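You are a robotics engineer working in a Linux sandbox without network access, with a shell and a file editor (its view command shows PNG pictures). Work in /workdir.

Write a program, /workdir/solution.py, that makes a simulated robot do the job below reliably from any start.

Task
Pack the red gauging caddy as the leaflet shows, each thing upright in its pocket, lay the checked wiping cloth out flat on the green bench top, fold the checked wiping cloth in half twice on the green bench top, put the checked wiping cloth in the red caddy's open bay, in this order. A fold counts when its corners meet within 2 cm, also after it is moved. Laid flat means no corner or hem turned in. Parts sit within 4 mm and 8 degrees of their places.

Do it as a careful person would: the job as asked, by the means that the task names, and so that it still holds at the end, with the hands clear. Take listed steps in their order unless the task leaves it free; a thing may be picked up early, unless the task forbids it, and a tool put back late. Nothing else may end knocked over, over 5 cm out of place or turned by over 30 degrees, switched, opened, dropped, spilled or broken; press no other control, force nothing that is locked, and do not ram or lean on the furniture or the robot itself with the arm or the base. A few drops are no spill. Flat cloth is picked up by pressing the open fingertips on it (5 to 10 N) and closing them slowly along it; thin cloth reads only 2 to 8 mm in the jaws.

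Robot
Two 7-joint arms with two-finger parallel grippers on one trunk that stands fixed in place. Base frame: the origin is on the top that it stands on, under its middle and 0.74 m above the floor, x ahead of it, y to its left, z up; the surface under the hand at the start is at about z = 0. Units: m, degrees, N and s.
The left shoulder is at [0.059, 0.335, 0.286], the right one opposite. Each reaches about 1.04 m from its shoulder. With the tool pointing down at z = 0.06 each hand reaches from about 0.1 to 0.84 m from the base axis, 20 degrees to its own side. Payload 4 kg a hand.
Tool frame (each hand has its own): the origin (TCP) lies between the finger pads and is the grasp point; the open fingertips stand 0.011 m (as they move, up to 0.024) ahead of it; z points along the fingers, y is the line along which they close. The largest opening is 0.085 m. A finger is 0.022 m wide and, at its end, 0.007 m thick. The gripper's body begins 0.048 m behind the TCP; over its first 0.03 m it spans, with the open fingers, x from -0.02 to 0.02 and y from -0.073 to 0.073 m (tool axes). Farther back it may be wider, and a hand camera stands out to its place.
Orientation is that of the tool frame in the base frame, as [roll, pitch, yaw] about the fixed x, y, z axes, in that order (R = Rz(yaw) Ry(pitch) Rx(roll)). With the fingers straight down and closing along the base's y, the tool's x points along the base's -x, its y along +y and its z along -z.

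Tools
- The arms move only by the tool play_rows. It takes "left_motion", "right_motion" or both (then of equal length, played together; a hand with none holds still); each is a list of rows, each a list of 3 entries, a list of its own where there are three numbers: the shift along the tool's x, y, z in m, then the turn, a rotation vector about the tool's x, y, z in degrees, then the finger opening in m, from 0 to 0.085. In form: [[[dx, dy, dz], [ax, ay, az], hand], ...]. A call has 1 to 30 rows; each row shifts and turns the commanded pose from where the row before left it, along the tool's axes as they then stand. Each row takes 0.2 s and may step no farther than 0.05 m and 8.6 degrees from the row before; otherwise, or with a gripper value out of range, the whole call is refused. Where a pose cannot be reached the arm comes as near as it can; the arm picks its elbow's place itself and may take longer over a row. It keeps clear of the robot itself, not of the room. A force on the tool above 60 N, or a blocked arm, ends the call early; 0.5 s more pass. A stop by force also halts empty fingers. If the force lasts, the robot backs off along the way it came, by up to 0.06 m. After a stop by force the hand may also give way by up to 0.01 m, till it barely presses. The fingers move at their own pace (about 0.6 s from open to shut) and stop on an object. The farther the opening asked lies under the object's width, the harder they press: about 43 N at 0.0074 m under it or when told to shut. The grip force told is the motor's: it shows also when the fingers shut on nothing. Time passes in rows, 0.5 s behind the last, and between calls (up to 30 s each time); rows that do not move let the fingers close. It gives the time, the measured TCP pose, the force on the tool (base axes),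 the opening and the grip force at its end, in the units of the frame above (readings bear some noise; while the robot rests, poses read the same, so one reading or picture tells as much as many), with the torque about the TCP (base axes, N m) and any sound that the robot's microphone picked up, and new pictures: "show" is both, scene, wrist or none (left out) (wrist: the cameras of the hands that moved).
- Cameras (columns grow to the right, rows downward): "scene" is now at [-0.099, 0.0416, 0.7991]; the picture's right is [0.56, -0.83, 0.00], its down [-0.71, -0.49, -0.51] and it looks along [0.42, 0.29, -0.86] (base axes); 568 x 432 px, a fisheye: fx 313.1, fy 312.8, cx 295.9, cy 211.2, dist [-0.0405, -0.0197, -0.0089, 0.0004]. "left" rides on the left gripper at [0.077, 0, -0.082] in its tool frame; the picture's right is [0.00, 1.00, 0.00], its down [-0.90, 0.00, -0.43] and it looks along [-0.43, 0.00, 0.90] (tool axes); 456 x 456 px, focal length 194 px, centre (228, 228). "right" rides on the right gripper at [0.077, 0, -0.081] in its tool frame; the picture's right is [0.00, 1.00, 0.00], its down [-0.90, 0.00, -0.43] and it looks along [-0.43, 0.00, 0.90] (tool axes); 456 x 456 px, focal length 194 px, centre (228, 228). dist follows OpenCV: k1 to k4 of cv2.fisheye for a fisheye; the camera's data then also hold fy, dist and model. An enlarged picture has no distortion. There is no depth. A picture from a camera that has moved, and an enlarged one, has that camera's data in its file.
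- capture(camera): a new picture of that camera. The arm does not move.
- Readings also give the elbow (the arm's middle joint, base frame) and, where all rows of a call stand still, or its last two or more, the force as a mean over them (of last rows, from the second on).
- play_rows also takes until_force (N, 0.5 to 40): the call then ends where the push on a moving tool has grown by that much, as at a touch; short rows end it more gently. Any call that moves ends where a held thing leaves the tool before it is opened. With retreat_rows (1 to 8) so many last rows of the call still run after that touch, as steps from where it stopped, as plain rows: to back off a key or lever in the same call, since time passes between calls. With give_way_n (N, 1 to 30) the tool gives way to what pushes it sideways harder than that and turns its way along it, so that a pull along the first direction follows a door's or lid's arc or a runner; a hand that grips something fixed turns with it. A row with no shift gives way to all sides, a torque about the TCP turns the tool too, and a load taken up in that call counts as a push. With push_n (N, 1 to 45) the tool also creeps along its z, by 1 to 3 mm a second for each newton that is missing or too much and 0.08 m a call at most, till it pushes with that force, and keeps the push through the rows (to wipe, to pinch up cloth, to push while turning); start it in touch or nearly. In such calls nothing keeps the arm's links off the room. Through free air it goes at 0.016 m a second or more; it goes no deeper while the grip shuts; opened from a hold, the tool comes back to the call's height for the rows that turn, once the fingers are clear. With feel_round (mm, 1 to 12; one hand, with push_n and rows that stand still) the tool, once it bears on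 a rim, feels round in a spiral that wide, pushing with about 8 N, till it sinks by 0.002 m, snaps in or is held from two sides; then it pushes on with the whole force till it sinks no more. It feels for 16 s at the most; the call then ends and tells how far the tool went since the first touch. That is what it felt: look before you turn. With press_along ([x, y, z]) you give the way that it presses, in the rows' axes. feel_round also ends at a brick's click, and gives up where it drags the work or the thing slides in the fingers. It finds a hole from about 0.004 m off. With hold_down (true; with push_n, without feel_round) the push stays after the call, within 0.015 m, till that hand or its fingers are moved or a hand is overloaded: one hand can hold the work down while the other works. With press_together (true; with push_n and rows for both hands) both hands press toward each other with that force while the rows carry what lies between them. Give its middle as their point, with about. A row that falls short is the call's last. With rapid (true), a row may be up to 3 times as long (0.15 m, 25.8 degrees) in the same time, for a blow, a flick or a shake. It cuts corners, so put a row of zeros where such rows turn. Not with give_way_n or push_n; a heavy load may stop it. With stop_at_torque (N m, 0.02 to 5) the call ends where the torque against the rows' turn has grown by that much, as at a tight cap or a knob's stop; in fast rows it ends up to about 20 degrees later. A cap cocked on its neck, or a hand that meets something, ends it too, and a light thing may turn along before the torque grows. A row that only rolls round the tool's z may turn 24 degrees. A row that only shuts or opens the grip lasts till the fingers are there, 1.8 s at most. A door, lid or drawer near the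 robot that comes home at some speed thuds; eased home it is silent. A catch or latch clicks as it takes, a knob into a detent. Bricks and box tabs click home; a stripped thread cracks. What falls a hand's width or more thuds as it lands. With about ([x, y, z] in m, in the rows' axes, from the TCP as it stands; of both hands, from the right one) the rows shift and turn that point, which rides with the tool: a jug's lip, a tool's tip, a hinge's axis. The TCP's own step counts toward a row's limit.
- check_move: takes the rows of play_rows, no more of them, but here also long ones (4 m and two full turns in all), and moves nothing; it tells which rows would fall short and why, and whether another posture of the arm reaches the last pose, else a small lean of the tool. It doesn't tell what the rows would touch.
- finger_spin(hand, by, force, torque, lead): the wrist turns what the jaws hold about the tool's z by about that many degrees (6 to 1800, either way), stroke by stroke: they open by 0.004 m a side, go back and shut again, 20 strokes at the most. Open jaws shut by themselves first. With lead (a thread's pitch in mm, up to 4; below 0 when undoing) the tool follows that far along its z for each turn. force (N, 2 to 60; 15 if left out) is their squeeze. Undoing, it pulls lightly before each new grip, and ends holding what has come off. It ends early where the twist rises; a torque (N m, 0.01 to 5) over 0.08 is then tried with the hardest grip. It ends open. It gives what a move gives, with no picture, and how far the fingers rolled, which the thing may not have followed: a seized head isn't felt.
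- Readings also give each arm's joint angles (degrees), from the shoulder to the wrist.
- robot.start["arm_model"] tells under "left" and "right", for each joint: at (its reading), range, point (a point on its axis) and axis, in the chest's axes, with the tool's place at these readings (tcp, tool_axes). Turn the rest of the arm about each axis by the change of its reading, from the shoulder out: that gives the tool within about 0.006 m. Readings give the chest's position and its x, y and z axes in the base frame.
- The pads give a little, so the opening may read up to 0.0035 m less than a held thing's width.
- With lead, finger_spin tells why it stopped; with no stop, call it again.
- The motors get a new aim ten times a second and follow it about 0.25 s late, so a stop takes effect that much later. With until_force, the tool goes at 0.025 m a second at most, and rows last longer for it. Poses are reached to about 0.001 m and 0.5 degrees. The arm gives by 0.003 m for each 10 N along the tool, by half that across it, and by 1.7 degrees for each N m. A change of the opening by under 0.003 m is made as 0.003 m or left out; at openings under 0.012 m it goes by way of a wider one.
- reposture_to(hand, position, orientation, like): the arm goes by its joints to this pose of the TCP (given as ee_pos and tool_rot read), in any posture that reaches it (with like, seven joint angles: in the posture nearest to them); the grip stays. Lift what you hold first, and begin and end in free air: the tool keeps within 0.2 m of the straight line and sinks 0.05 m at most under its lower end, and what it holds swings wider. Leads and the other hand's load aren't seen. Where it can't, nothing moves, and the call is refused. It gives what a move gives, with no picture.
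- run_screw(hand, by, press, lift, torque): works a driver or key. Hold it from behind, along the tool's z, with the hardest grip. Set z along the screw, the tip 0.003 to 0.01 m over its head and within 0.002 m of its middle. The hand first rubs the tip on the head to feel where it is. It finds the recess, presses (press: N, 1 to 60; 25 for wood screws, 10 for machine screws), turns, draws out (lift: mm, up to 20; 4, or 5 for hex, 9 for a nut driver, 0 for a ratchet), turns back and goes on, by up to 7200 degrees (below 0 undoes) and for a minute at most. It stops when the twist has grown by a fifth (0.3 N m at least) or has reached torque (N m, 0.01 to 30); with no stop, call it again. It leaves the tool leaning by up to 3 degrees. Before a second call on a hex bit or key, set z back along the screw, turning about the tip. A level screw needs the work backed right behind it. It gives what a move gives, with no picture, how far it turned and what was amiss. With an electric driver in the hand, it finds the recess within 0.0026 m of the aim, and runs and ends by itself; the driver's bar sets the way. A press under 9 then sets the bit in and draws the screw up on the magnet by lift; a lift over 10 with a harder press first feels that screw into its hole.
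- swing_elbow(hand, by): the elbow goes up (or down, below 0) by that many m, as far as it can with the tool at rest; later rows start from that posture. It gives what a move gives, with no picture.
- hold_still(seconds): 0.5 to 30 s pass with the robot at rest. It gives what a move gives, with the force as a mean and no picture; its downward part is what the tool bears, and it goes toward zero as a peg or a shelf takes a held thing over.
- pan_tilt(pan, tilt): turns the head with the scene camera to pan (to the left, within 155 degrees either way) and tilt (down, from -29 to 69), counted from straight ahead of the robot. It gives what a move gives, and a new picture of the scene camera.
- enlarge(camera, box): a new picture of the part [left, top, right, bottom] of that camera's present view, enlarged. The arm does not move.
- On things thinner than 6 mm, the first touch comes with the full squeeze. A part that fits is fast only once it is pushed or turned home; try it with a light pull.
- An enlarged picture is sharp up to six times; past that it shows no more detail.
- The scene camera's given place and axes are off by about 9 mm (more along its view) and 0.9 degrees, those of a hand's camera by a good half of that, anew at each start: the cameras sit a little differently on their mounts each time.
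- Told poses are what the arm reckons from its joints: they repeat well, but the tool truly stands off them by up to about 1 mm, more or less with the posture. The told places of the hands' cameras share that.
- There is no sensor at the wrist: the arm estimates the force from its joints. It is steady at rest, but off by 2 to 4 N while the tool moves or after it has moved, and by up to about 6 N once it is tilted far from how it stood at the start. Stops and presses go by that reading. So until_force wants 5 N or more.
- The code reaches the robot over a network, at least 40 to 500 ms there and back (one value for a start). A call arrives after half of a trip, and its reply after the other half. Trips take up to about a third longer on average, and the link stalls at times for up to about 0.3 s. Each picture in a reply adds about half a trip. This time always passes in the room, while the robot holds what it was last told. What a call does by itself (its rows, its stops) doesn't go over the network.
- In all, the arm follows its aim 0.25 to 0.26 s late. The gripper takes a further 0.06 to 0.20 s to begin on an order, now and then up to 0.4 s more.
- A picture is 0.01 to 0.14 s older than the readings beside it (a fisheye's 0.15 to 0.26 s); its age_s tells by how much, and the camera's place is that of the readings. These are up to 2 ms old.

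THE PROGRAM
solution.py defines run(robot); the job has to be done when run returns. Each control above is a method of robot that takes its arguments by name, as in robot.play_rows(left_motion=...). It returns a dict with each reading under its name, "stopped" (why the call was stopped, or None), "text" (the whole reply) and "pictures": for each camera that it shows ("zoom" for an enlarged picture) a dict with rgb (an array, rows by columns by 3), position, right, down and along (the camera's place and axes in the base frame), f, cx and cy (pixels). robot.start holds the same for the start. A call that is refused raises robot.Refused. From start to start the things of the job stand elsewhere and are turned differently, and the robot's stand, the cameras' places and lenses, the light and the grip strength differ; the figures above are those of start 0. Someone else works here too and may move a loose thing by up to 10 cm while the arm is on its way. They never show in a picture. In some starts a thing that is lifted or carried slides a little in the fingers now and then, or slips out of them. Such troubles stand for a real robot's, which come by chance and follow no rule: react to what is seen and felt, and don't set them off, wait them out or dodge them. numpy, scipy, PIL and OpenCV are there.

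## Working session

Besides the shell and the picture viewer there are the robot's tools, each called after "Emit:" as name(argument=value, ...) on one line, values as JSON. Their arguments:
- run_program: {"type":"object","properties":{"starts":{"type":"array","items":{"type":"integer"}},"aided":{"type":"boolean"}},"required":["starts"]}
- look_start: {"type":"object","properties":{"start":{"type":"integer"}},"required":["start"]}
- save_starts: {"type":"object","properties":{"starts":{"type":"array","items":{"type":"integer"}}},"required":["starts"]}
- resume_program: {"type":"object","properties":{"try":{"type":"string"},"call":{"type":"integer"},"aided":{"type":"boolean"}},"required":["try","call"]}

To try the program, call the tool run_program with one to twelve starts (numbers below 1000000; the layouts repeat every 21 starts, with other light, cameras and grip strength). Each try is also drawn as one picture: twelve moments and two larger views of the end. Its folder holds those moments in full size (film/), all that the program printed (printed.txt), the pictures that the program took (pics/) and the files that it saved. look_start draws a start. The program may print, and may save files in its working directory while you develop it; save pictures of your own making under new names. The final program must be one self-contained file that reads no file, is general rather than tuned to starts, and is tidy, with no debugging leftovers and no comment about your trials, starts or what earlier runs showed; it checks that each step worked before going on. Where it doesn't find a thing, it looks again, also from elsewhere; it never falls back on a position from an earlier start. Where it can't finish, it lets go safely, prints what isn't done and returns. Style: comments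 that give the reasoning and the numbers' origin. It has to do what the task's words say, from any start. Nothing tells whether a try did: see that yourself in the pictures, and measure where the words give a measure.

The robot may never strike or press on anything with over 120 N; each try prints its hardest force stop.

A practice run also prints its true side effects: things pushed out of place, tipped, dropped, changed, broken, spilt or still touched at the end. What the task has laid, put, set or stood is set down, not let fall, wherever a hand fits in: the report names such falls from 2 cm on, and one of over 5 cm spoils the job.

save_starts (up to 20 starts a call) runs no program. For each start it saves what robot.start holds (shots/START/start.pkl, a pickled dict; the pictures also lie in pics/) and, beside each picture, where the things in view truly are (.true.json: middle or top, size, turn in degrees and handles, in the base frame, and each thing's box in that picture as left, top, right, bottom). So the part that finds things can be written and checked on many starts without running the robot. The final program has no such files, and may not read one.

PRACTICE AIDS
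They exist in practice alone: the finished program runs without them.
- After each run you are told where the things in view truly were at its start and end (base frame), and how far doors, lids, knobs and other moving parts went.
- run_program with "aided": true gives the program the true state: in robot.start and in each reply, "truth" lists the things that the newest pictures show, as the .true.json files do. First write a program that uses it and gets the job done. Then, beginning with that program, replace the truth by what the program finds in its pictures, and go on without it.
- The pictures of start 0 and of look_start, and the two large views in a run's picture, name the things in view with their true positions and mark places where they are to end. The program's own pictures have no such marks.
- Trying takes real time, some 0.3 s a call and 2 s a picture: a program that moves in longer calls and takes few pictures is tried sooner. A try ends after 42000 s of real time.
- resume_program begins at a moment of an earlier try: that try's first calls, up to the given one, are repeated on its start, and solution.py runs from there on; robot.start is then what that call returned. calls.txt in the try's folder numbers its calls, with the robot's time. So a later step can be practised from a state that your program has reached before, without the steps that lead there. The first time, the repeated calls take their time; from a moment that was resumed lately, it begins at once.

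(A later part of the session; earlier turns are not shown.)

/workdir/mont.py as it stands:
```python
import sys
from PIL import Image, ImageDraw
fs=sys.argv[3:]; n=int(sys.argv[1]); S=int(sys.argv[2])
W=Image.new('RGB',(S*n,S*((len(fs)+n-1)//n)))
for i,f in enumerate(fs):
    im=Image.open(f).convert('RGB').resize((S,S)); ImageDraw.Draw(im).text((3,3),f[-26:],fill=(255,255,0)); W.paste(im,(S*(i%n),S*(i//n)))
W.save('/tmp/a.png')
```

```bash
cd /workdir; sed -n 1,470p src/p3.py
```

```text
# ---------------------------------------------------------------- what stands where

# The hand's camera and the middle of its free view, in the tool's axes: the palm
# hides what lies more than 36 degrees from the tool's z.
CAMERA_AT, CAMERA_AIM = np.array([0.077, 0.0, -0.082]), unit([-0.25, 0.0, 1.0])
# The head's pole: its foot and its bracket, as seen from the hands' cameras.
POLE_AXIS = np.array([-0.02, 0.0, 0.0])
POLE_FOOT, POLE_BRACKET = (0.05, 0.05), (0.078, 0.028, 0.135)


def hand_balls(opening):
    """Balls (x, y, z, radius) in the tool's axes that outline the hand."""
    tip, inner = fingertip(opening), opening / 2
    knuckle = 0.03 + 0.365 * opening
    balls = [(0, 0, -0.07, 0.024), (0, 0, -0.105, 0.04), (0.05, 0, -0.11, 0.025), (0.085, 0, -0.092, 0.03)]
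    balls += [(0, 0, -back, 0.048) for back in (0.14, 0.18, 0.22, 0.265, 0.31)]
    for side in (-1, 1):
        for back, thick in ((0, 0.008), (0.012, 0.014), (0.024, 0.014), (0.036, 0.016)):
            balls += [(x, side * y, tip - back, 0) for x in (-0.011, 0, 0.011) for y in (inner, inner + thick)]
        for back in (0.05, 0.065, 0.08):
            balls += [(x, side * knuckle, tip - back, 0.012) for x in (-0.004, 0.004)]
            balls += [(x, side * knuckle / 2, tip - back - 0.005, 0.012) for x in (-0.008, 0.008)]
    return np.array(balls)


def crowding(hand, point):
    """How far the straight arm to a point comes within 0.15 of the head's pole."""
    start, line = flat(SHOULDER[hand]), flat(point - SHOULDER[hand])
    nearest = start + line * np.clip((POLE_AXIS - start) @ line / (line @ line), 0, 1)
    return max(0.0, 0.15 - length(nearest - POLE_AXIS))


def outside(*gaps):
    """The distance to a box-like body, from the gaps to it along its axes."""
    gaps = np.array(gaps)
    return np.linalg.norm(np.maximum(gaps, 0), axis=0) + np.minimum(gaps.max(0), 0)


def cylinder_gap(points, at, radius, top):
    return outside(np.linalg.norm((points - at)[..., :2], axis=-1) - radius, points[..., 2] - at[2] - top)


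def box_gap(points, place, half_x, half_y, top):
    x, y, z = np.moveaxis(place.local(points), -1, 0)
    return outside(abs(x) - half_x, abs(y) - half_y, z - top)


@dataclass(eq=False)
class Thing:
    kind: Kind
    place: Place
    packed: bool = False

    def gap(self, points):
        if not self.kind.round:
            return box_gap(points, self.place, *abs(self.kind.body).max(0))
        return np.min([cylinder_gap(points, self.place.at, *tier) for tier in self.kind.tiers], 0)


class Room:
    """What the robot has found so far, and how near a hand would come to it."""

    def __init__(self, bench, caddy, leaflet):
        self.bench, self.caddy, self.leaflet = bench, caddy, leaflet
        self.holder = None
        self.things = []

    def move_caddy(self, caddy):
        for thing in self.things:
            if thing.packed:
                thing.place = Place(caddy.world(self.caddy.local(thing.place.at)), caddy.yaw)
        self.caddy = caddy

    def leaflet_gap(self, points):
        x, y, z = np.moveaxis(self.leaflet.local(points), -1, 0)
        (front, _), (ridge, top), (back, _) = LEAFLET_SIDE
        normal = unit([top, front - ridge])
        side = np.max([(y - front) * normal[0] + z * normal[1], back - y, z - top], 0)
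        return outside(abs(x) - LEAFLET_HALF, side)

    def caddy_gap(self, points, in_bay=False):
        """The caddy counts as solid, and from within its bay all round it does, so
        that the jaws never get astride one of its thin walls."""
        if in_bay:
            bay = Place(self.caddy.world(BAY_MIDDLE), self.caddy.yaw)
            return np.maximum(points[..., 2] - CADDY_SIZE[2], -box_gap(points, bay, BAY_HALF, BAY_HALF, 1.0))
        return box_gap(points, self.caddy, CADDY_SIZE[0] / 2, CADDY_SIZE[1] / 2, CADDY_SIZE[2])

    def floor(self, point):
        """The height of what a thing rests on at that point."""
        if self.holder is not None and length(flat(point) - self.holder) < HOLDER_RADIUS:
            return HOLDER_FLOOR
        x, y, _ = self.caddy.local(point)
        if abs(x) > CADDY_SIZE[0] / 2 or abs(y) > CADDY_SIZE[1] / 2:
            return 0.0
        return BAY_FLOOR if y > BAY_MIDDLE[1] - BAY_HALF else BLOCK_TOP

    def gaps(self, points, but=None, caddy=True, floor=-1.0):
        """Each point's distance to the nearest thing other than `but`. Fingertips and loads
        are meant to go down to the height `floor`, so their nearness to that does not count."""
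        points = np.maximum(points, [-np.inf, -np.inf, floor + 0.012])
        origin = Place(np.zeros(3))
        gaps = [points[..., 2], points @ self.bench.v - self.bench.wall, self.leaflet_gap(points),
                cylinder_gap(points, origin.at, *POLE_FOOT), box_gap(points, origin, *POLE_BRACKET),
                cylinder_gap(points, POLE_AXIS, 0.03, 0.8)]
        gaps += [cylinder_gap(points, flat(SHOULDER[hand]), 0.052, 0.35) for hand in HANDS]
        gaps += [thing.gap(points) for thing in self.things if thing is not but]
        if caddy:
            gaps.append(self.caddy_gap(points, in_bay=floor == BAY_FLOOR))
        if self.holder is not None:
            gaps.append(cylinder_gap(points, self.holder, HOLDER_RADIUS, HOLDER_HEIGHT))
        return np.min(gaps, 0)

    def clearance(self, points, rots, balls, **options):
        """The least gap of these balls, for each of the tool's poses."""
        middles = np.asarray(points)[:, None] + balls[:, :3] @ np.swapaxes(rots, 1, 2)
        return (self.gaps(middles, **options) - balls[:, 3]).min(1)

    def route(self, hand, start, goal, balls, but=None):
        """A way from one pose to another: up, round the arm's base in an arc, and
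        down. The arc is raised, or bent in or out, and the hand is turned early or
        late, by as little as a clearance of 0.02 asks."""
        (point, rot), (end, end_rot) = start, goal
        (heading, lean), (end_heading, end_lean) = heading_and_lean(rot), heading_and_lean(end_rot)
        first, last = flat(point - SHOULDER[hand]), flat(end - SHOULDER[hand])
        turns = wrist_turn(hand, point, heading), wrist_turn(hand, end, end_heading)
        share = np.linspace(0, 1, 3 + int(max(length(last - first) / 0.03, abs(turns[1] - turns[0]) / 20)))
        angles = bearing(first) + wrap(bearing(last) - bearing(first)) * share
        radii = np.interp(share, (0, 1), (length(first), length(last)))
        slope = np.interp(share, (0, 1), (point[2], end[2]))
        rots = {pace: np.array([attitude(angle + np.interp(part, (0, 1), turns), lean + (end_lean - lean) * part)
                                for angle, part in zip(angles, np.interp(share, pace, (0, 1)))])
                for pace in ((0, 1), (0, 0.6), (0.4, 1))}
        ends = self.clearance([point, end], np.array([rot, end_rot]), balls, but=but)
        wanted, best = min(0.02, ends.min() - 0.002), (-np.inf, None)
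        heights = np.arange(min(point[2], end[2], 0.55), 0.56, 0.025)
        options = itertools.product(heights, (0, 0.05, -0.05, 0.1, -0.1), rots)
        for height, bend, pace in sorted(options, key=lambda o: o[0] + abs(o[1]) + 0.02 * (o[2] != (0, 1))):
            points = flat(SHOULDER[hand]) + towards(angles).T * (radii + bend * np.sin(np.pi * share))[:, None]
            points[:, 2] = np.maximum(height, slope)
            gap = self.clearance(points, rots[pace], balls, but=but).min()
            wrists = np.linalg.norm(points - rots[pace][:, :, 2] * WRIST_TO_TCP - SHOULDER[hand], axis=1)
            gap -= max(0, WRIST_RANGE[0] - 0.01 - wrists.min(), wrists.max() - WRIST_RANGE[1] - 0.015)
            if gap > best[0]:
                best = (gap, list(zip(points, rots[pace])))
            if gap >= wanted:
                break
        return [(at, turned, None) for at, turned in best[1][:-1:2] + [best[1][-1], goal]]


class Worker:
    """The robot in its room: travelling, parking and finding the rigid things."""

    def __init__(self, rig):
        self.rig = rig
        self.room = None
        self.last_seen = {}  # where each kind of thing was last found

    def travel(self, hand, point, rot, opening=None):
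        """Take the empty hand to a pose, clear of everything. Where the arm falls
        short, it starts once more from its parking place, untwisted."""
        rig = self.rig
        opening = rig.asked[hand] if opening is None else opening
        for again in (False, True):
            for _ in range(2):
                way = self.room.route(hand, rig.pose(hand), (point, rot), hand_balls(opening))
                stop = rig.move(hand, [(at, turned, opening) for at, turned, _ in way])
                if LEFT_THE_TOOL not in (stop or ""):
                    break
            if stop or again or rig.is_at(hand, point, 0.012):
                break
            # On that way the tool may sink by 0.05, and the leaflet is 0.265 high.
            rig.rise(hand, 0.36)
            if rig.pose(hand)[0][2] > 0.32:
                rig.untwist(hand, *self.parking(hand))
        return rig.is_at(hand, point, 0.012)

    def parking(self, hand):
        """Out of the other arm's way and out of the scene camera's view of the things:
        the left hand beyond the bench's edge, the right one high along the wall."""
        angle, radius, height, lean = (15, 0.45, 0.36, 0) if hand == "left" else (0, 0.7, 0.72, 75)
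        outward = towards(self.room.bench.yaw + angle)
        return (flat(SHOULDER[hand]) + outward * radius + UP * height,
                attitude(bearing(-outward), -outward * lean))

    def is_parked(self, hand):
        return self.rig.is_at(hand, self.parking(hand)[0], 0.02)

    def park(self, hand):
        point, rot = self.parking(hand)
        if (self.is_parked(hand) or self.travel(hand, point, rot)) and self.rig.is_twisted(hand):
            self.rig.untwist(hand, point, rot)

    def viewpoint(self, hand, target, distance, turn=180):
        """The pose from which the hand's camera sees a point, that far off."""
        heading, lean = bearing(target - SHOULDER[hand]) + turn, NO_LEAN
        for _ in range(4):
            rot = attitude(heading, lean)
            point = target - rot @ (CAMERA_AT + CAMERA_AIM * distance)
            if in_reach(hand, point, rot):
                break
            lean = lean_to_reach(hand, point) * 1.1
        return point, rot

    def is_safe(self, hand, point, rot):
        """Whether the open hand can be at a pose, with the arm clear of the leaflet."""
        arm = np.linspace(SHOULDER[hand], point - rot[:, 2] * WRIST_TO_TCP, 20)
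        return (in_reach(hand, point, rot) and self.room.leaflet_gap(arm).min() > 0.05
                and self.room.clearance([point], rot[None], hand_balls(OPEN))[0] > 0.02)

    def go_to_look(self, hand, point, rot):
        if not self.is_safe(hand, point, rot):
            return False
        self.park(OTHER[hand])
        return self.travel(hand, point, rot, OPEN)

    def find_furniture(self, wide):
        """The bench, the caddy and the leaflet in a picture of the scene camera."""
        bench = find_bench(wide)
        if bench is None:
            return None
        view = TopView(wide, bench.corners().mean(0), 0.8, 0.0025)
        caddy, leaflet = find_caddy(view), find_leaflet(view, bench)
        return Room(bench, caddy, leaflet) if caddy and leaflet else None

    def get_bearings(self):
        """Clear the view, find the furniture, and calibrate all three cameras."""
        rig = self.rig
        bench = find_bench(rig.picture("scene", rig.last["pictures"]["scene"]))
        if bench is None:
            bench = find_bench(self.turn_head(20))
        if bench is None:
            raise GiveUp("the green bench top was not found")
        # Nothing else is known yet, so the hands pass well above the leaflet's 0.265.
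        self.room = Room(bench, None, None)
        for hand in HANDS:
            rig.rise(hand, 0.34)
            rig.move(hand, [(*self.parking(hand), OPEN)])
        for pan in (20, 45, 0, 70):
            wide = self.turn_head(pan)
            self.room = self.find_furniture(wide)
            if self.room:
                break
        else:
            raise GiveUp("the caddy or the leaflet was not found")
        around = self.room.caddy.world(BLOCK_MIDDLE + patch((-0.13, 0.13), (-0.11, 0.11), 0, 2))
        close = rig.look_closely("scene", wide, around)
        for hand in ("right", "left"):
            self.park(OTHER[hand])
            self.calibrate_hand(hand)
        # Scatter of the scene camera's mount, as the robot's data sheet gives it.
        rig.mount["scene"], _, _ = calibrate([close], self.room.caddy, [0.006, 0.006] + [0.012] * 4, True)
        wide.correct(rig.mount["scene"])
        better = self.find_furniture(wide)
        if better:
            self.room.bench, self.room.leaflet = better.bench, better.leaflet

    def turn_head(self, pan):
        self.rig.last = self.rig.robot.pan_tilt(pan=pan, tilt=69)
        return self.rig.look("scene")

    def calibrate_hand(self, hand):
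        """Two near views from opposite sides fix the camera's offset; a farther
        one parts its shift from its tilt."""
        rig, room = self.rig, self.room
        for extra in (0, 30):
            pictures = []
            for turn, distance in ((255, 0.245), (165, 0.34), (75, 0.245)):
                middle = room.caddy.world(BLOCK_MIDDLE)
                self.travel(hand, *self.viewpoint(hand, middle, distance, turn + extra), OPEN)
                around = room.caddy.world(BLOCK_MIDDLE + patch((-0.11, 0.11), (-0.085, 0.085), 0, 2))
                pictures.append(rig.look_closely(hand, rig.look(hand), around))
            error, caddy, agreeing = calibrate(pictures, room.caddy, [0.004, 0.004, 0.008, 0.008, 0.008, 0.008])
            if agreeing > 0.6:
                # The scene camera saw the leaflet with much the same error as the caddy.
                room.leaflet = room.leaflet.moved((caddy.at - room.caddy.at)[:2])
                rig.mount[hand], room.caddy = error, caddy
                return
        raise GiveUp("the caddy's pockets were not found")

    def spot(self, view, kind, foot):
        """Where things of this kind seem to rest at about that height, and how well each
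        fits. What shows in line with the leaflet is one of the pictures printed on it."""
        room = self.room
        for place, share in sightings(view, kind, foot):
            floor = room.floor(place.at)
            if kind is THERMOMETER and foot == HOLDER_FLOOR:
                # Other things are white too; only this one rises from a black holder.
                holder = place.world(rings((0.017, 0.02), (0.017, HOLDER_HEIGHT - HOLDER_FLOOR)))
                share *= ((view.read(view.light, holder) < -0.5).mean() > 0.6
                          and view.read(view.bench(), place.world(rings((0.04, 0.02)))).mean() > 0.15)
            sight = np.linspace(view.eye, place.world(kind.painted).mean(0), 80)
            if abs(floor - foot) < 0.01 and room.leaflet_gap(sight).min() > -0.005:
                place.at[2] = max(floor, foot)
                yield place, share

    def observe(self, view, least):
        """Bring the loose things up to date from a view. One whose place shows bare
        bench is forgotten, and where two kinds claim a patch the better fit has it."""
        room, bare = self.room, view.bench()
        room.things = [thing for thing in room.things if thing.packed or view.read(
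            bare, thing.place.world(thing.kind.painted * [0.6, 0.6, 0.95])).mean() < 0.85]
        standing = [thing.kind for thing in room.things if not (thing.packed or thing.kind.fallen)]
        found = [(share, kind, place) for kind in dict.fromkeys(self.missing() + standing)
                 for place, share in self.spot(view, kind, HOLDER_FLOOR * (kind is THERMOMETER)) if share > least]
        claimed = []
        for _, kind, place in sorted(found, key=lambda sighting: -sighting[0]):
            outline = hull(view.cells(place.world(kind.painted)))
            if any(overlap(outline, other) > 0.25 for other in claimed):
                continue
            claimed.append(outline)
            near = [thing for thing in room.things if length(flat(thing.place.at - place.at)) < 0.025]
            if not near and kind in self.missing():
                room.things.append(Thing(kind, place))
            elif near and near[0].kind is kind:
                near[0].place = place
            else:
                continue
            self.last_seen[kind] = place.at
            if kind is THERMOMETER:
                room.holder = flat(place.at)

    def missing(self):
        kinds = [kind for kind, _, _ in POCKETS]
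        for thing in self.room.things:
            kinds.remove(thing.kind.upright)
        return kinds

    def patches(self):
        """The middles of the bench's parts, from the caddy's near side on."""
        bench = self.room.bench
        return [bench.at(self.room.caddy.at @ bench.u + shift, np.interp(share, (0, 1), (bench.wall, bench.edge)))
                for shift in (-0.25, 0.1, -0.55, 0.45) for share in (0.7, 0.3)]

    def scene_views(self):
        for hand in HANDS:
            self.park(hand)
        wide = self.rig.look("scene")
        for centre in self.patches():
            close = self.rig.look_closely("scene", wide, centre + patch((-0.17, 0.17), (-0.17, 0.17), 0.04, 2))
            yield TopView(close, centre, 0.32, 0.001)

    def hand_views(self):
        for centre, hand in itertools.product(self.patches()[:4], HANDS):
            if length(flat(centre - SHOULDER[hand])) > 0.25 and any(
                    self.go_to_look(hand, *self.viewpoint(hand, centre, distance)) for distance in (0.42, 0.5)):
                yield TopView(self.rig.look(hand), centre, 0.5, 0.001)

    def strays(self, view, kind):
        """Where something of this kind seems to stand or lie, on the bench or on the caddy,
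        apart from the known things. Those of much the same colour are blanked out first."""
        view, known = copy.copy(view), ~view.seen
        for thing in self.room.things:
            covered = view.silhouette(thing.place.world(thing.kind.body))
            known = known | covered
            if not kind.colour or thing.kind.colour and abs(wrap(thing.kind.colour[0] - kind.colour[0])) < 20:
                view.seen = view.seen & ~view.grown(covered, 0.006)
        return [(share, Thing(rest, place)) for rest, foot in itertools.product([kind] + FALLEN[kind], (0.0, BLOCK_TOP))
                for place, share in self.spot(view, rest, foot)
                if share > 0 and known[view.silhouette(place.world(rest.painted))].mean() < 0.6]

    def look_at(self, point, distance, side):
        """A close view of a point from above, past the leaflet, and a little from that
        side or the opposite one. None where no hand can get there safely."""
        options, around = [], point + rings((0.03, 0.02))
        for hand, turn, farther in itertools.product(HANDS, range(60, 301, 30), (0, 0.06, 0.12)):
            back = -towards(bearing(point - SHOULDER[hand]) + turn)
            at, rot = self.viewpoint(hand, point + back * 0.04, distance + farther, turn)
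            if self.is_safe(hand, at, rot):
                hidden = np.mean(self.room.leaflet_gap(np.linspace(around, at + rot @ CAMERA_AT, 20)).min(0) < 0)
                merit = (0.01 * abs(back @ side) - 0.03 * hidden - 0.02 * rot[2, 2] - 0.1 * crowding(hand, at)
                         - 0.1 * farther - 0.00002 * abs(turn - 180) + 0.002 * (not self.is_parked(hand)))
                options.append((merit, hand, at, rot))
        for _, hand, at, rot in sorted(options, key=lambda option: -option[0])[:4]:
            if self.go_to_look(hand, at, rot):
                shown = point + rings((0.3 * distance, 0), (0.03, 0.13))
                return TopView(self.rig.look_closely(hand, self.rig.look(hand), shown), point, 0.2, 0.0005)
        return None

    def examine(self, kind, point):
        """Find a thing near a point and tell how it rests; from afar a lying thing can
        look like a standing one. The second view is from its thinner side."""
        side = NO_LEAN
        for distance, least in ((0.36, 0.45), (0.26, 0.6)):
            view = self.look_at(point, distance, side)
            found = [stray for stray in self.strays(view, kind) if stray[0] > least] if view else []
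            if not found:
                return False
            thing = max(found, key=lambda stray: stray[0])[1]
            point = thing.place.at
            side = towards(thing.place.yaw + 90 * np.ptp(thing.kind.body, axis=0)[:2].argmin())
        self.room.things.append(thing)
        self.last_seen[kind] = point
        return True

    def search(self, views):
        """Examine the patches of each missing thing's colour that fit it best, and lie
        nearest to where it was."""
        for kind in self.missing():
            was, tried = self.last_seen.get(kind, self.patches()[0]), []
            hints = [(share, hint.place.at) for view in views for share, hint in self.strays(view, kind) if share > 0.3]
            for _, point in sorted(hints, key=lambda hint: 0.6 * length(hint[1] - was) - hint[0]):
                if len(tried) < 4 and all(length(point - other) > 0.06 for other in tried):
                    tried.append(point)
                    if self.examine(kind, point):
                        break

    def survey(self, first=False):
        """Find all loose things afresh: by the scene camera, and what it misses by the
        hands' cameras. Later on, whatever is not where it was may have fallen over."""
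        room = self.room
        before, room.things = room.things, [thing for thing in room.things if thing.packed]
        for source, least in ((self.scene_views, 0.72), (self.hand_views, 0.62)):
            if self.missing():
                views = []
                for view in source():
                    views.append(view)
                    self.observe(view, least)
                    if not self.missing():
                        break
                if not first:
                    room.things = [thing for thing in room.things if any(
                        old.kind is thing.kind and length(old.place.at - thing.place.at) < 0.01 for old in before)]
                    self.search(views)
                    before = before + room.things


# ---------------------------------------------------------------- packing

CARRY_HEIGHT = 0.11  # of a carried thing's foot: over all but the thermometer
SQUEEZE = 0.008      # asked under a thing's width: the jaws' full 43 N
TILTS = (0, 15, -15, 28, -28, 40, -40)


@dataclass
class Grip:
    """How a thing is taken and put in. The tool leans the same way at both ends,
    about its closing line, so the pads stay upright and so does the thing."""
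    hand: str
    tip: float      # height of the fingertips over the thing's foot
    width: float
    slack: float    # room on each side of the thing on the way down
    tilt: float
    taking: float = 0.0
    putting: float = 0.0
    merit: float = 0.0
    shift: float = 0.0  # of the jaws along a fallen thing

    @property
    def opening(self):
        return self.width + 2 * self.slack

    def resembles(self, other):
        return ((self.hand, self.tilt, self.shift) == (other.hand, other.tilt, other.shift)
                and abs(wrap(self.taking - other.taking)) < 40)

    def pose(self, foot, heading):
        """The thing's axis crosses the pads' middle line 0.01 from their tips."""
        rot = attitude(heading, towards(heading) * self.tilt)
        height = self.tip - 0.01 * rot[2, 2] + 0.011 * abs(rot[2, 0])
        return foot + UP * height + rot[:, 2] * (0.01 - fingertip(self.width)), rot

    def on(self, thing):
        """The pose in which the thing is taken."""
        return self.pose(thing.place.world([self.shift, 0, 0]), self.taking)

    def approach(self, thing, heading):
        """The TCP's places for the last look, just over the thing, and at the grip."""
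```

```bash
cd /workdir; sed -n 470,881p src/p3.py
```

```text
        """The TCP's places for the last look, just over the thing, and at the grip."""
        point, rot = self.pose(thing.place.world([self.shift, 0, 0]), heading)
        over = point + UP * (thing.kind.height + 0.01 - self.tip)
        back = (max(0.125, thing.kind.height + 0.045) - self.tip) / rot[2, 2]
        return [point + rot[:, 2] * back, over, point], rot

    def loaded_balls(self, thing):
        """The hand's balls with those of the thing that it holds."""
        point, rot = self.on(thing)
        load = (thing.place.world(thing.kind.body) - point) @ rot
        return np.vstack([hand_balls(self.width), np.column_stack([load, np.zeros(len(load))])])


class Packer(Worker):
    """Puts the things into their pockets, in the leaflet's order."""

    held = None  # the thing that is in a hand, and the grip on it

    def seat(self, step):
        """Where the foot of that step's thing belongs."""
        return self.room.caddy.world(flat(POCKETS[step][1]) + UP * POCKET_FLOOR)

    def rate(self, grip, headings, stations, balls, **options):
        """The clearance at each heading, or -1 where the arm cannot follow."""
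        ways = [stations(heading) for heading in headings]
        rots = np.array([rot for _, rot in ways])
        gaps = np.min([self.room.clearance(points, rots, balls, **options)
                       for points in zip(*[points for points, _ in ways])], 0)
        fine = [all(in_reach(grip.hand, point, rot) and 30 < wrist_turn(grip.hand, point, heading) < 330
                    for point in points) for (points, rot), heading in zip(ways, headings)]
        return np.where(fine, gaps, -1.0)

    def taking_gaps(self, thing, grip, headings):
        return self.rate(grip, headings, lambda heading: grip.approach(thing, heading),
                         hand_balls(grip.opening), but=thing, floor=thing.place.at[2])

    def grips(self, thing, step):
        """The ways to move a thing to its pocket. Clearance counts up to 0.012;
        beyond that an upright hand, a free arm and short moves decide."""
        kind, seat, found = thing.kind, self.seat(step), []
        for hand, (rank, (tip, width)), tilt in itertools.product(HANDS, enumerate(kind.grips), TILTS):
            grip = Grip(hand, tip, width, 0.004, tilt)
            takes = puts = np.arange(0.0, 360.0, 15.0)
            if not kind.round:
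                square = np.array([90, 270] if width < SLOT_LENGTH / 2 else [0, 180])
                takes, puts = thing.place.yaw + square, self.room.caddy.yaw + square

            def lowering(heading):
                point, rot = grip.pose(seat, heading)
                return [point + UP * CARRY_HEIGHT, point], rot

            # The fingertips end just over the block by design, so it is left out.
            put = self.rate(grip, puts, lowering, hand_balls(grip.opening), but=thing, caddy=False)
            turns = [np.array([wrist_turn(hand, at, heading) for heading in headings])
                     for at, headings in ((thing.place.at, takes), (seat, puts))]
            cost = (0.002 * rank + 0.0001 * abs(tilt) + 0.002 * self.is_parked(hand) + 0.1 * crowding(hand, thing.place.at)
                    + 0.00001 * (abs(turns[0][:, None] - turns[1][None]) + abs(turns[0][:, None] - 180)))
            for slack in (0.007, 0.004) if put.max() > 0 else ():
                gaps = np.minimum(self.taking_gaps(thing, Grip(hand, tip, width, slack, tilt), takes)[:, None], put)
                merit = np.where(gaps > 0.001, np.minimum(gaps, 0.012) + slack / 2 - cost, -1)
                for _ in range(2):
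                    i, j = np.unravel_index(merit.argmax(), merit.shape)
                    if merit[i, j] > -1:
                        found.append(Grip(hand, tip, width, slack, tilt, takes[i], puts[j], merit[i, j]))
                    merit[abs(wrap(takes - takes[i])) < 50] = -1
        return found

    def carrying(self, thing, grip, start, goal):
        """The way from a pose to where the held thing hangs over its goal."""
        over = (goal[0] + UP * CARRY_HEIGHT, goal[1])
        return self.room.route(grip.hand, start, over, grip.loaded_balls(thing), but=thing)

    def arm_agrees(self, thing, grip, goal):
        """Whether the robot confirms the whole move, with 0.012 to spare toward its trunk."""
        rig = self.rig
        points, rot = grip.approach(thing, grip.taking)
        lifted = points[-1] + UP * CARRY_HEIGHT
        way = self.room.route(grip.hand, rig.pose(grip.hand), (points[0], rot), hand_balls(OPEN))[::2]
        way += [(point, rot, None) for point in points + [lifted + unit(flat(POLE_AXIS - lifted)) * 0.012]]
        way += self.carrying(thing, grip, (lifted, rot), goal)[::2]
        return rig.can_follow(grip.hand, way + [(*goal, None)])

    def make_room_for(self, hand):
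        self.park(OTHER[hand])
        if self.rig.is_twisted(hand):
            self.park(hand)

    def plan(self, step, failed):
        """The thing and the best grip for a step, unlike those that have failed."""
        options = [(thing, grip) for thing in self.room.things
                   if thing.kind is POCKETS[step][0] and not thing.packed for grip in self.grips(thing, step)]
        options.sort(key=lambda option: -option[1].merit)
        refused = list(failed)
        for hand in dict.fromkeys(grip.hand for _, grip in options):
            self.make_room_for(hand)
            for thing, grip in options:
                if grip.hand == hand and not any(map(grip.resembles, refused)):
                    if self.arm_agrees(thing, grip, grip.pose(self.seat(step), grip.putting)):
                        return thing, grip
                    refused.append(grip)
        return None, None

    def confirm(self, thing, grip):
        """Look down from the hand: update the things around, and measure this one."""
        rig = self.rig
        wide = rig.look(grip.hand)
        view = TopView(wide, thing.place.at, 0.22, 0.001)
        self.observe(view, 0.8)
        if thing in self.room.things:
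            close = rig.look_closely(grip.hand, wide, thing.place.world(rings((0.04, 0), (0.03, thing.kind.height))))
            middle = view.points(view.cells(thing.place.at + UP * thing.kind.height * 0.7))
            for place, share in self.spot(TopView(close, middle, 0.11, 0.0004), thing.kind, thing.place.at[2]):
                if share > 0.68 and length(place.at - thing.place.at) < 0.02:
                    thing.place = place
                    if not thing.kind.round:
                        grip.taking += wrap(4 * (place.yaw - grip.taking)) / 4
                    return True
        return False

    def holds(self, grip):
        """The pads give by up to 0.0035; empty jaws would close by the whole squeeze."""
        return -0.005 < self.rig.width(grip.hand) - grip.width < 0.005

    def take(self, thing, grip):
        rig, hand = self.rig, grip.hand
        (_, over, point), rot = grip.approach(thing, grip.taking)
        rig.move(hand, [(over + UP * 0.01, rot, grip.opening), (over, rot, None), (over, rot, None)])
        rig.move(hand, [(point, rot, None)], step=0.02, until_force=6.0)
        if rig.is_at(hand, point, 0.004):
            rig.jaws(hand, [grip.width + 0.003, grip.width - SQUEEZE, grip.width - SQUEEZE])
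            if self.holds(grip):
                self.held = (thing, grip)
                rig.move(hand, [(point + UP * 0.03, rot, None), (point + UP * CARRY_HEIGHT, rot, None)], step=0.025)
                return True
            rig.jaws(hand, [grip.opening] * 3)
        rig.rise(hand, over[2] + 0.03)
        return False

    def carry(self, thing, grip, goal):
        """Bring the held thing over its goal. A slide in the fingers may stop the
        move as a slip does; the jaws' width tells which it was."""
        rig, hand = self.rig, grip.hand
        for _ in range(3):
            if not self.holds(grip):
                return False
            way = self.carrying(thing, grip, rig.pose(hand), goal)
            if LEFT_THE_TOOL not in (rig.move(hand, way, step=0.04) or ""):
                return self.holds(grip) and rig.is_at(hand, way[-1][0], 0.01) and rig.is_turned(hand, goal[1])
        return False

    def see_caddy(self, hand, span):
        """Measure the caddy's place anew from where the hand is; False if it is not there."""
        rig, room = self.rig, self.room
        around = room.caddy.world(BLOCK_MIDDLE + patch((-0.1, 0.1), (-0.08, 0.08), 0, 2))
        filled = sum(thing.packed for thing in room.things)
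        caddy, agreeing = locate_caddy(rig.look_closely(hand, rig.look(hand), around), room.caddy, filled, span)
        # One picture is good to about 0.0015, so a smaller shift is no news.
        if agreeing > 0.25 and length(caddy.world(BLOCK_MIDDLE) - room.caddy.world(BLOCK_MIDDLE)) > 0.002:
            room.move_caddy(caddy)
        return agreeing > 0.25

    def find_again(self, doubtful=None):
        """After a mishap: the caddy and every loose thing, afresh."""
        room = self.room
        for hand in HANDS:
            self.park(hand)
        room.things = [thing for thing in room.things if thing is not doubtful]
        caddy = find_caddy(TopView(self.rig.look("scene"), room.caddy.at, 0.4, 0.0025))
        if caddy and length(caddy.world(BLOCK_MIDDLE) - room.caddy.world(BLOCK_MIDDLE)) > 0.015:
            room.move_caddy(caddy)
            self.travel("left", *self.viewpoint("left", caddy.world(BLOCK_MIDDLE), 0.27), OPEN)
            self.see_caddy("left", 0.03)
        self.survey()

    def put_in(self, grip, step):
        """Lower the thing until it bears. The pockets have under 0.0005 of play, so
        where it lands on the rim the hand feels for the hole."""
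        rig, hand = self.rig, grip.hand
        point, rot = grip.pose(self.seat(step), grip.putting)
        depth = BLOCK_TOP - POCKET_FLOOR

        def is_in():
            return rig.pose(hand)[0][2] - point[2] < depth / 2

        rig.move(hand, [(point + UP * (depth + 0.02), rot, None)], step=0.025)
        rig.move(hand, [(point - UP * 0.005, rot, None)], step=0.02, until_force=6.0)
        for spiral in (4, 8):
            if not is_in() and self.holds(grip):
                rig.jaws(hand, [rig.asked[hand]] * 3, push_n=12, feel_round=spiral,
                         press_along=(rot.T @ -UP).tolist())
        return is_in()

    def let_go(self, grip, kind):
        rig, hand = self.rig, grip.hand
        rig.jaws(hand, [grip.width + 0.008] * 3)
        self.held = None
        point, rot = rig.pose(hand)
        clear = point + UP * (kind.height - grip.tip + 0.015)
        rig.move(hand, [(clear, rot, None), (clear + UP * 0.05, rot, OPEN)], step=0.025)

    def set_down(self, thing, grip, goal):
        """Set a thing that is still held down at a pose, or else where it was taken,
        and free the hand. A first touch in mid-air is the force reading's drift."""
        rig, hand = self.rig, grip.hand
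        for pose in (goal, grip.on(thing)):
            level = pose[0][2]
            if self.holds(grip):
                rig.rise(hand, level + CARRY_HEIGHT)
            if self.carry(thing, grip, pose):
                break
        for _ in range(2):
            point = rig.pose(hand)[0]
            if self.holds(grip) and point[2] > level + 0.005:
                rig.move(hand, [(flat(point) + UP * (level - 0.005), None, None)], step=0.02, until_force=6.0)
        self.let_go(grip, thing.kind.upright)

    def is_seated(self, hand, step):
        """Whether the step's thing shows at its pocket's place, sunk to the floor."""
        rig, kind, seat = self.rig, POCKETS[step][0], self.seat(step)
        close = rig.look_closely(hand, rig.look(hand), seat + rings((0.04, 0.03), (0.03, kind.height)))
        return any(share > 0.55 and length(place.at - seat) < 0.008 for place, share
                   in sightings(TopView(close, seat, 0.13, 0.0005, BLOCK_TOP), kind, POCKET_FLOOR, BLOCK_TOP))

    def move_thing(self, thing, grip, step, insist):
        """From over the measured thing to its pocket. False where it must be tried anew."""
        if not self.take(thing, grip):
            return False
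        if not (self.carry(thing, grip, grip.pose(self.seat(step), grip.putting))
                and (self.see_caddy(grip.hand, 0.015) or insist) and self.put_in(grip, step)):
            self.set_down(thing, grip, grip.on(thing))
            return False
        self.let_go(grip, thing.kind)
        thing.place, thing.packed = Place(self.seat(step), self.room.caddy.yaw), True
        for turn in (180, 100, 260):
            if self.is_seated(grip.hand, step):
                return True
            self.go_to_look(grip.hand, *self.viewpoint(grip.hand, thing.place.at, 0.3, turn))
        # The hand has felt it go in, so it counts as packed unless it turns up elsewhere.
        self.find_again(thing)
        lost = thing.kind in self.missing()
        self.room.things += [thing] * lost
        return lost

    def pickups(self, thing):
        """The grips on a thing that have room, best first, each with whether a quarter turn
        of the hand then stands it up. For that the hand must lean toward a fallen thing's
        top; the others serve to take it, as it rests, to where there is room."""
        kind, found = thing.kind, []
        (tip, across), size = kind.grips[0], kind.upright.height
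        if kind.fallen:
            holds = [(turn, across, shift * size) for turn in (0, 180) for shift in (0, -0.25, 0.2, -0.42)]
            holds += [(turn, size, -0.05 * size) for turn in (90, 270) if size < OPEN - 0.016]
        else:
            holds = [(turn, across, 0) for turn in (range(0, 360, 30) if kind.round else (90, 270))]
        for hand, (turn, width, shift), tilt in itertools.product(HANDS, holds, TILTS + (7, -7, 52, -52)):
            rights = kind.fallen and shift == 0 and tilt * towards(turn)[0] > 10
            for slack in (0.008, 0.004):
                grip = Grip(hand, tip, width, slack, tilt, thing.place.yaw + turn, shift=shift)
                gap = self.taking_gaps(thing, grip, [grip.taking])[0]
                if gap > 0.001:
                    grip.merit = (min(gap, 0.012) + slack / 2 - 0.1 * crowding(hand, thing.place.at)
                                  + (0.015 if rights else -0.0001 * abs(tilt) - 0.1 * abs(shift)))
                    found.append((grip, rights))
                    break
        return sorted(found, key=lambda option: -option[0].merit)

    def free_spots(self, near):
        """Places on the bare bench top with their merit: room all round and a short way.
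        They had best lie clear of the tall leaflet, and ahead of the trunk: behind it
        the arm's first joint nears its stop."""
        for hand in HANDS:
            self.park(hand)
        view = TopView(self.rig.look("scene"), near, 0.5, 0.004)
        room_round = ndimage.distance_transform_edt(view.closed(view.bench(), 0.008))[::10, ::10] * view.cell
        spots = [(spot, min(free, 0.09) - 0.1 * length(spot - near) + 0.3 * min(self.room.leaflet_gap(spot), 0.12)
                  + 0.4 * min(spot[0], 0.1))
                 for spot, free in zip(view.grid[::10, ::10].reshape(-1, 3), room_round.ravel())
                 if free > 0.04 and min(length(flat(spot - base)) for base in (POLE_AXIS, *SHOULDER.values())) > 0.17]
        return sorted(spots, key=lambda spot: -spot[1])[:60]

    def landings(self, thing, grip, rights, spots):
        """Up to three poses, each with its spot, that leave a thing standing, or lying
        so that it can be stood up next."""
        kind, hand, found = thing.kind, grip.hand, []
        start = grip.on(thing)
        point, rot = thing.place.local(start[0]), yawed(-thing.place.yaw) @ start[1]
        if rights:
            point, rot = (point - kind.foot) @ kind.turn, kind.turn.T @ rot
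        for (spot, merit), yaw in itertools.product(spots, range(0, 360, 30)):
            at, turned = spot + yawed(yaw) @ point, yawed(yaw) @ rot
            twist = abs(wrist_turn(hand, at, heading_and_lean(turned)[0]) - 180)
            if twist < (100 if rights else 140) and all(in_reach(hand, at + UP * up, turned) for up in (0, CARRY_HEIGHT)):
                found.append((merit - 0.0002 * twist - 0.5 * crowding(hand, at), (at, turned), Place(spot, yaw)))
        balls, following = grip.loaded_balls(thing), Grip(hand, *kind.grips[0], 0.008, -15)

        def has_room(goal, place):
            if self.room.clearance([goal[0]], goal[1][None], np.vstack([balls, hand_balls(OPEN)]), but=thing, floor=0) < 0.008:
                return False
            if kind.fallen and not rights and self.taking_gaps(Thing(kind, place), following, [place.yaw + 180]) < 0.008:
                return False
            way = self.carrying(thing, grip, (start[0] + UP * CARRY_HEIGHT, start[1]), goal)
            points, rots = (np.array([station[part] for station in way]) for part in (0, 1))
            # With the hand nearly level, the elbow swings out sideways by 0.16 more than the wrist.
            from_wall = (points[-1] - rots[-1][:, 2] * WRIST_TO_TCP) @ self.room.bench.v - self.room.bench.wall
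            return from_wall > 0.16 * rights and self.room.clearance(points, rots, balls, but=thing).min() > 0.002

        found.sort(key=lambda landing: -landing[0])
        return itertools.islice(((goal, place.at) for _, goal, place in found[:120:2] if has_room(goal, place)), 3)

    def relocate(self, thing, grip, goal, spot):
        """Take a thing to a free spot. False where it was not found there afterwards."""
        (lookout, _, _), rot = grip.approach(thing, grip.taking)
        taken = self.travel(grip.hand, lookout, rot, OPEN) and self.take(thing, grip)
        if taken:
            self.set_down(thing, grip, goal)
        self.park(grip.hand)
        self.room.things.remove(thing)
        return taken and self.examine(thing.kind.upright, spot)

    def nudge(self, thing):
        """Push a fallen thing 0.05 by one end with the shut fingers, lengthwise and a
        little aside: beside a wall that end then swings out. False if there is no room."""
        rig, room, place, options = self.rig, self.room, thing.place, []
        beside = dict(but=thing, floor=place.at[2])
        for end, aside in itertools.product((1, -1), (35, -35, 0)):
            along, (rear, front) = towards(place.yaw) * end, np.percentile(thing.kind.body[:, 0] * end, (0, 100))
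            # A finger is wider than the thinnest things, so it keeps 0.007 to the free side.
            start = place.at + along * (rear - 0.018) + left_of(along) * 0.007 * np.sign(aside) + UP * 0.004
            push = towards(bearing(along) + aside) * 0.06
            ahead = room.gaps(place.at + np.outer(front + np.array([0.02, 0.04]), along), **beside).min()
            gain = room.gaps(start + push + UP * 0.03, **beside)
            for hand, turn, tilt in itertools.product(HANDS, (90, 270), (0, 7, -7, 15, -15, 28, -28)):
                rot = attitude(place.yaw + turn, towards(place.yaw + turn) * tilt)
                way = [(fingers_at(tip, rot), rot, 0.0)
                       for tip in (start + UP * 0.13, start + UP * 0.03, start, start + push / 2, start + push)]
                gap = room.clearance([at for at, _, _ in way], np.array([rot] * len(way)), hand_balls(0), **beside).min()
                if gap > 0.001 and 30 < wrist_turn(hand, start, place.yaw + turn) < 330 and all(
                        in_reach(hand, at, rot) for at, _, _ in way):
                    options.append((min(gap, 0.006) + min(ahead, 0.005) + 0.5 * gain - 0.0001 * abs(tilt)
                                    - 0.1 * crowding(hand, start), hand, way))
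        for _, hand, way in sorted(options, key=lambda option: -option[0])[:4]:
            self.make_room_for(hand)
            if self.travel(hand, *way[0]) and rig.can_follow(hand, way):
                rig.move(hand, way[1:2])
                rig.move(hand, way[2:3], step=0.02, until_force=6.0)
                if rig.is_at(hand, way[2][0], 0.004):
                    rig.move(hand, way[3:], step=0.02, until_force=8.0)
                point = rig.pose(hand)[0]
                rig.move(hand, [(point + unit(way[2][0] - way[4][0]) * 0.005, None, None)])
                rig.rise(hand, way[0][0][2])
                return True
        return False

    def make_way(self, thing, failed):
        """Stand a fallen thing up on a free spot, or take a hemmed-in one there as it is.
        Where the fingers cannot get round it, its neighbours go first, or it is nudged."""
        spots, body = self.free_spots(thing.place.at), thing.place.world(thing.kind.body)
        near = [other for other in self.room.things if not other.packed and other.gap(body).min() < 0.03
                and (other is thing or other.place.at[2] != HOLDER_FLOOR)]
        for other in sorted(near, key=lambda other: length(other.place.at - thing.place.at)):
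            for grip, rights in self.pickups(other)[:30]:
                for goal, spot in () if any(map(grip.resembles, failed)) else self.landings(other, grip, rights, spots):
                    if self.arm_agrees(other, grip, goal):
                        if not self.relocate(other, grip, goal, spot):
                            failed.append(grip)
                            self.find_again()
                        return
        if not (thing.kind.fallen and self.nudge(thing)):
            raise GiveUp("the %s cannot be reached" % thing.kind.name)
        self.find_again(thing)

    def pack_step(self, step):
        kind, failed, failed_pickups, mishaps, searches = POCKETS[step][0], [], [], 0, 0
        for _ in range(18):
            thing, grip = self.plan(step, failed)
            if thing is None:
                # A standing thing that offers no grip is first looked at afresh.
                failed, awkward = [], [thing for thing in self.room.things if thing.kind.upright is kind
                                       and not thing.packed and (thing.kind.fallen or searches)]
                searches = 0 if awkward else searches + 1
                if awkward:
                    self.make_way(awkward[0], failed_pickups)
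                elif searches < 3:
                    self.find_again()
                else:
                    raise GiveUp("the %s was not found" % kind.name)
                continue
            searches = 0
            (lookout, _, _), rot = grip.approach(thing, grip.taking)
            self.travel(grip.hand, lookout, rot, OPEN)
            planned = thing.place.at
            if not self.confirm(thing, grip):
                # If it has been moved but is still in view, it is known anew by now.
                if thing in self.room.things:
                    failed.append(grip)
                    self.find_again(thing)
            elif length(thing.place.at - planned) < 0.015:
                if (self.taking_gaps(thing, grip, [grip.taking])[0] < 0.001
                        or not self.arm_agrees(thing, grip, grip.pose(self.seat(step), grip.putting))):
                    failed.append(grip)
                elif self.move_thing(thing, grip, step, insist=mishaps > 0):
                    return
                else:
                    mishaps += 1
                    failed += [grip] * (mishaps > 1)
                    self.find_again(thing)
        raise GiveUp("the %s is not in its pocket" % kind.name)

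    def pack(self):
        self.survey(first=True)
        for step in range(len(POCKETS)):
            self.pack_step(step)
```

```bash
cd /workdir; ls runs/062_start207 | grep -E '^p0(7|8)' | tr '\n' ' '; ls runs/062_start207/film; python mont.py 3 450 $(ls runs/062_start207/p0[78]*scene*.png | head -3) runs/062_start207/p083_right.png runs/062_start207/p084_rightZ.png runs/062_start207/p087_rightZ.png
```

```text
p072_scene.png p073_scene.png p074_sceneZ.png p075_sceneZ.png p076_sceneZ.png p077_sceneZ.png p078_sceneZ.png p079_sceneZ.png p080_sceneZ.png p081_sceneZ.png p083_left.png p084_leftZ.png p086_left.png p087_leftZ.png 00_0s.png
01_104s.png
02_220s.png
03_374s.png
04_488s.png
05_598s.png
06_717s.png
07_773s.png
08_866s.png
09_940s.png
10_997s.png
11_1088s.pngTraceback (most recent call last):
  File "/workdir/mont.py", line 6, in <module>
    im=Image.open(f).convert('RGB').resize((S,S)); ImageDraw.Draw(im).text((3,3),f[-26:],fill=(255,255,0)); W.paste(im,(S*(i%n),S*(i//n)))
       ~~~~~~~~~~^^^
    fp = builtins.open(filename, "rb")
FileNotFoundError: [Errno 2] No such file or directory: 'runs/062_start207/p083_right.png'
```

View /tmp/a.png

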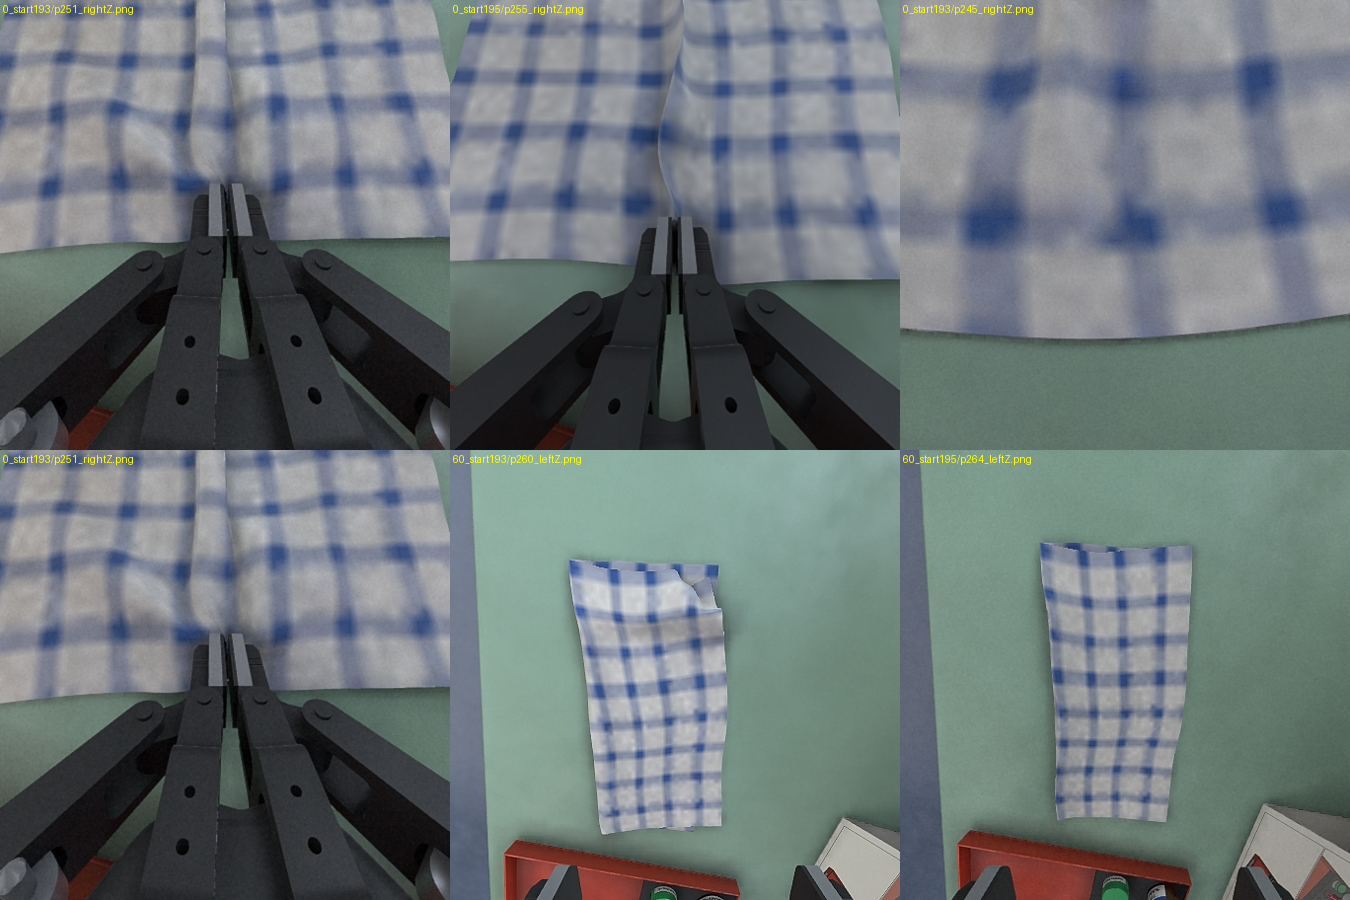

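```bash
cd /workdir; r=runs/062_start207; python mont.py 3 450 $r/p072_scene.png $r/p074_sceneZ.png $r/p083_left.png $r/p087_leftZ.png $r/film/01_104s.png $r/film/11_1088s.png; sed -n '62,105p' $r/calls.txt | cut -c1-110; cat mkres.py
```

```text
62 87.2 s enlarge
63 87.4 s check_move
64 88.6 s play_rows
65 91.6 s play_rows
66 93.0 s play_rows
67 94.8 s play_rows
68 96.3 s play_rows
69 97.9 s play_rows
70 104.2 s play_rows
71 107.0 s reposture_to
72 107.1 s capture
73 107.4 s capture
74 107.5 s enlarge
75 108.0 s enlarge
76 108.4 s enlarge
77 108.9 s enlarge
78 109.4 s enlarge
79 109.8 s enlarge
80 110.2 s enlarge
81 110.7 s enlarge
82 119.9 s play_rows
83 119.9 s capture
84 120.0 s enlarge
85 123.6 s play_rows
86 123.6 s capture
87 123.8 s enlarge
88 130.4 s play_rows
89 131.3 s play_rows
90 137.1 s reposture_to
91 138.3 s play_rows
92 138.3 s capture
93 144.6 s play_rows
94 145.5 s play_rows
95 150.9 s reposture_to
96 155.9 s play_rows
97 156.0 s check_move
98 157.1 s play_rows
99 158.9 s play_rows
100 160.5 s play_rows
101 161.3 s play_rows
102 162.5 s play_rows
103 167.4 s play_rows
104 167.5 s capture
105 167.8 s capture
# mkres.py RUN -> res.py : state of a try, for resuming in the cloth phase
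from off import *
import re,sys
run=sys.argv[1]; L=open(f'runs/{run}/log.txt').read(); D=recs(run)
mount={c:[d['mount'] for d in D if d['camera']==c][-1] for c in ('left','right','scene')}
card={c:bench_tones(cv2.imread(f'runs/{run}/pics/000_{c}.png')[:,:,::-1]).tolist() for c in mount}
edge,byaw=map(float,(re.findall(r'edge ([\d.]+) byaw ([\d.]+)',L) or [(289,45)])[-1]); R=room(D)
import pickle; S=pickle.load(open('shots/900/start.pkl','rb')); MODEL=json.loads(json.dumps({k:S[k] for k in ('arm_model','chest position')},default=lambda x:np.array(x).tolist()))
open('res.py','w').write(f'''
def resumed(robot):
    rig = DEV['rig'] = Rig.__new__(Rig); rig.robot = Spy(robot); rig.last = robot.start; rig.metered = {{'left', 'scene'}}
    rig.asked = {{h: min(OPEN, round(rig.width(h), 3)) if rig.width(h) > .006 else 0.0 for h in HANDS}}
    rig.mount = {{c: np.array(m) for c, m in {mount}.items()}}; rig.card = {{c: np.array(m) for c, m in {card}.items()}}
    rig.robot.start = dict(robot.start, **{MODEL})
    w = DEV['worker'] = Job(rig); DEV['tag'] = 'fold_again'
    w.room = Room(Bench({byaw}, -.24, 1.24, -.42, {edge/1000}, ({edge/1000},) * 5), Place(np.array([.269, .375, 0]), 45), Place(np.array({R.leaflet.at.tolist()}), {R.leaflet.yaw}))
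    return rig, w
at = lambda u, v, z=0: np.array([u, v, z]) @ BM
SH = []
def snap(view, tag):
    im = cv2.resize(np.ascontiguousarray(view.rgb[100:-100, 100:-100, ::-1]).astype(np.uint8), (330, 330)); cv2.putText(im, str(tag), (3, 14), 0, .5, (0, 0, 255), 1); SH.append(im)
    cv2.imwrite('strip.png', np.hstack((SH + [SH[0] * 0] * 4)[:4]))
''')
```

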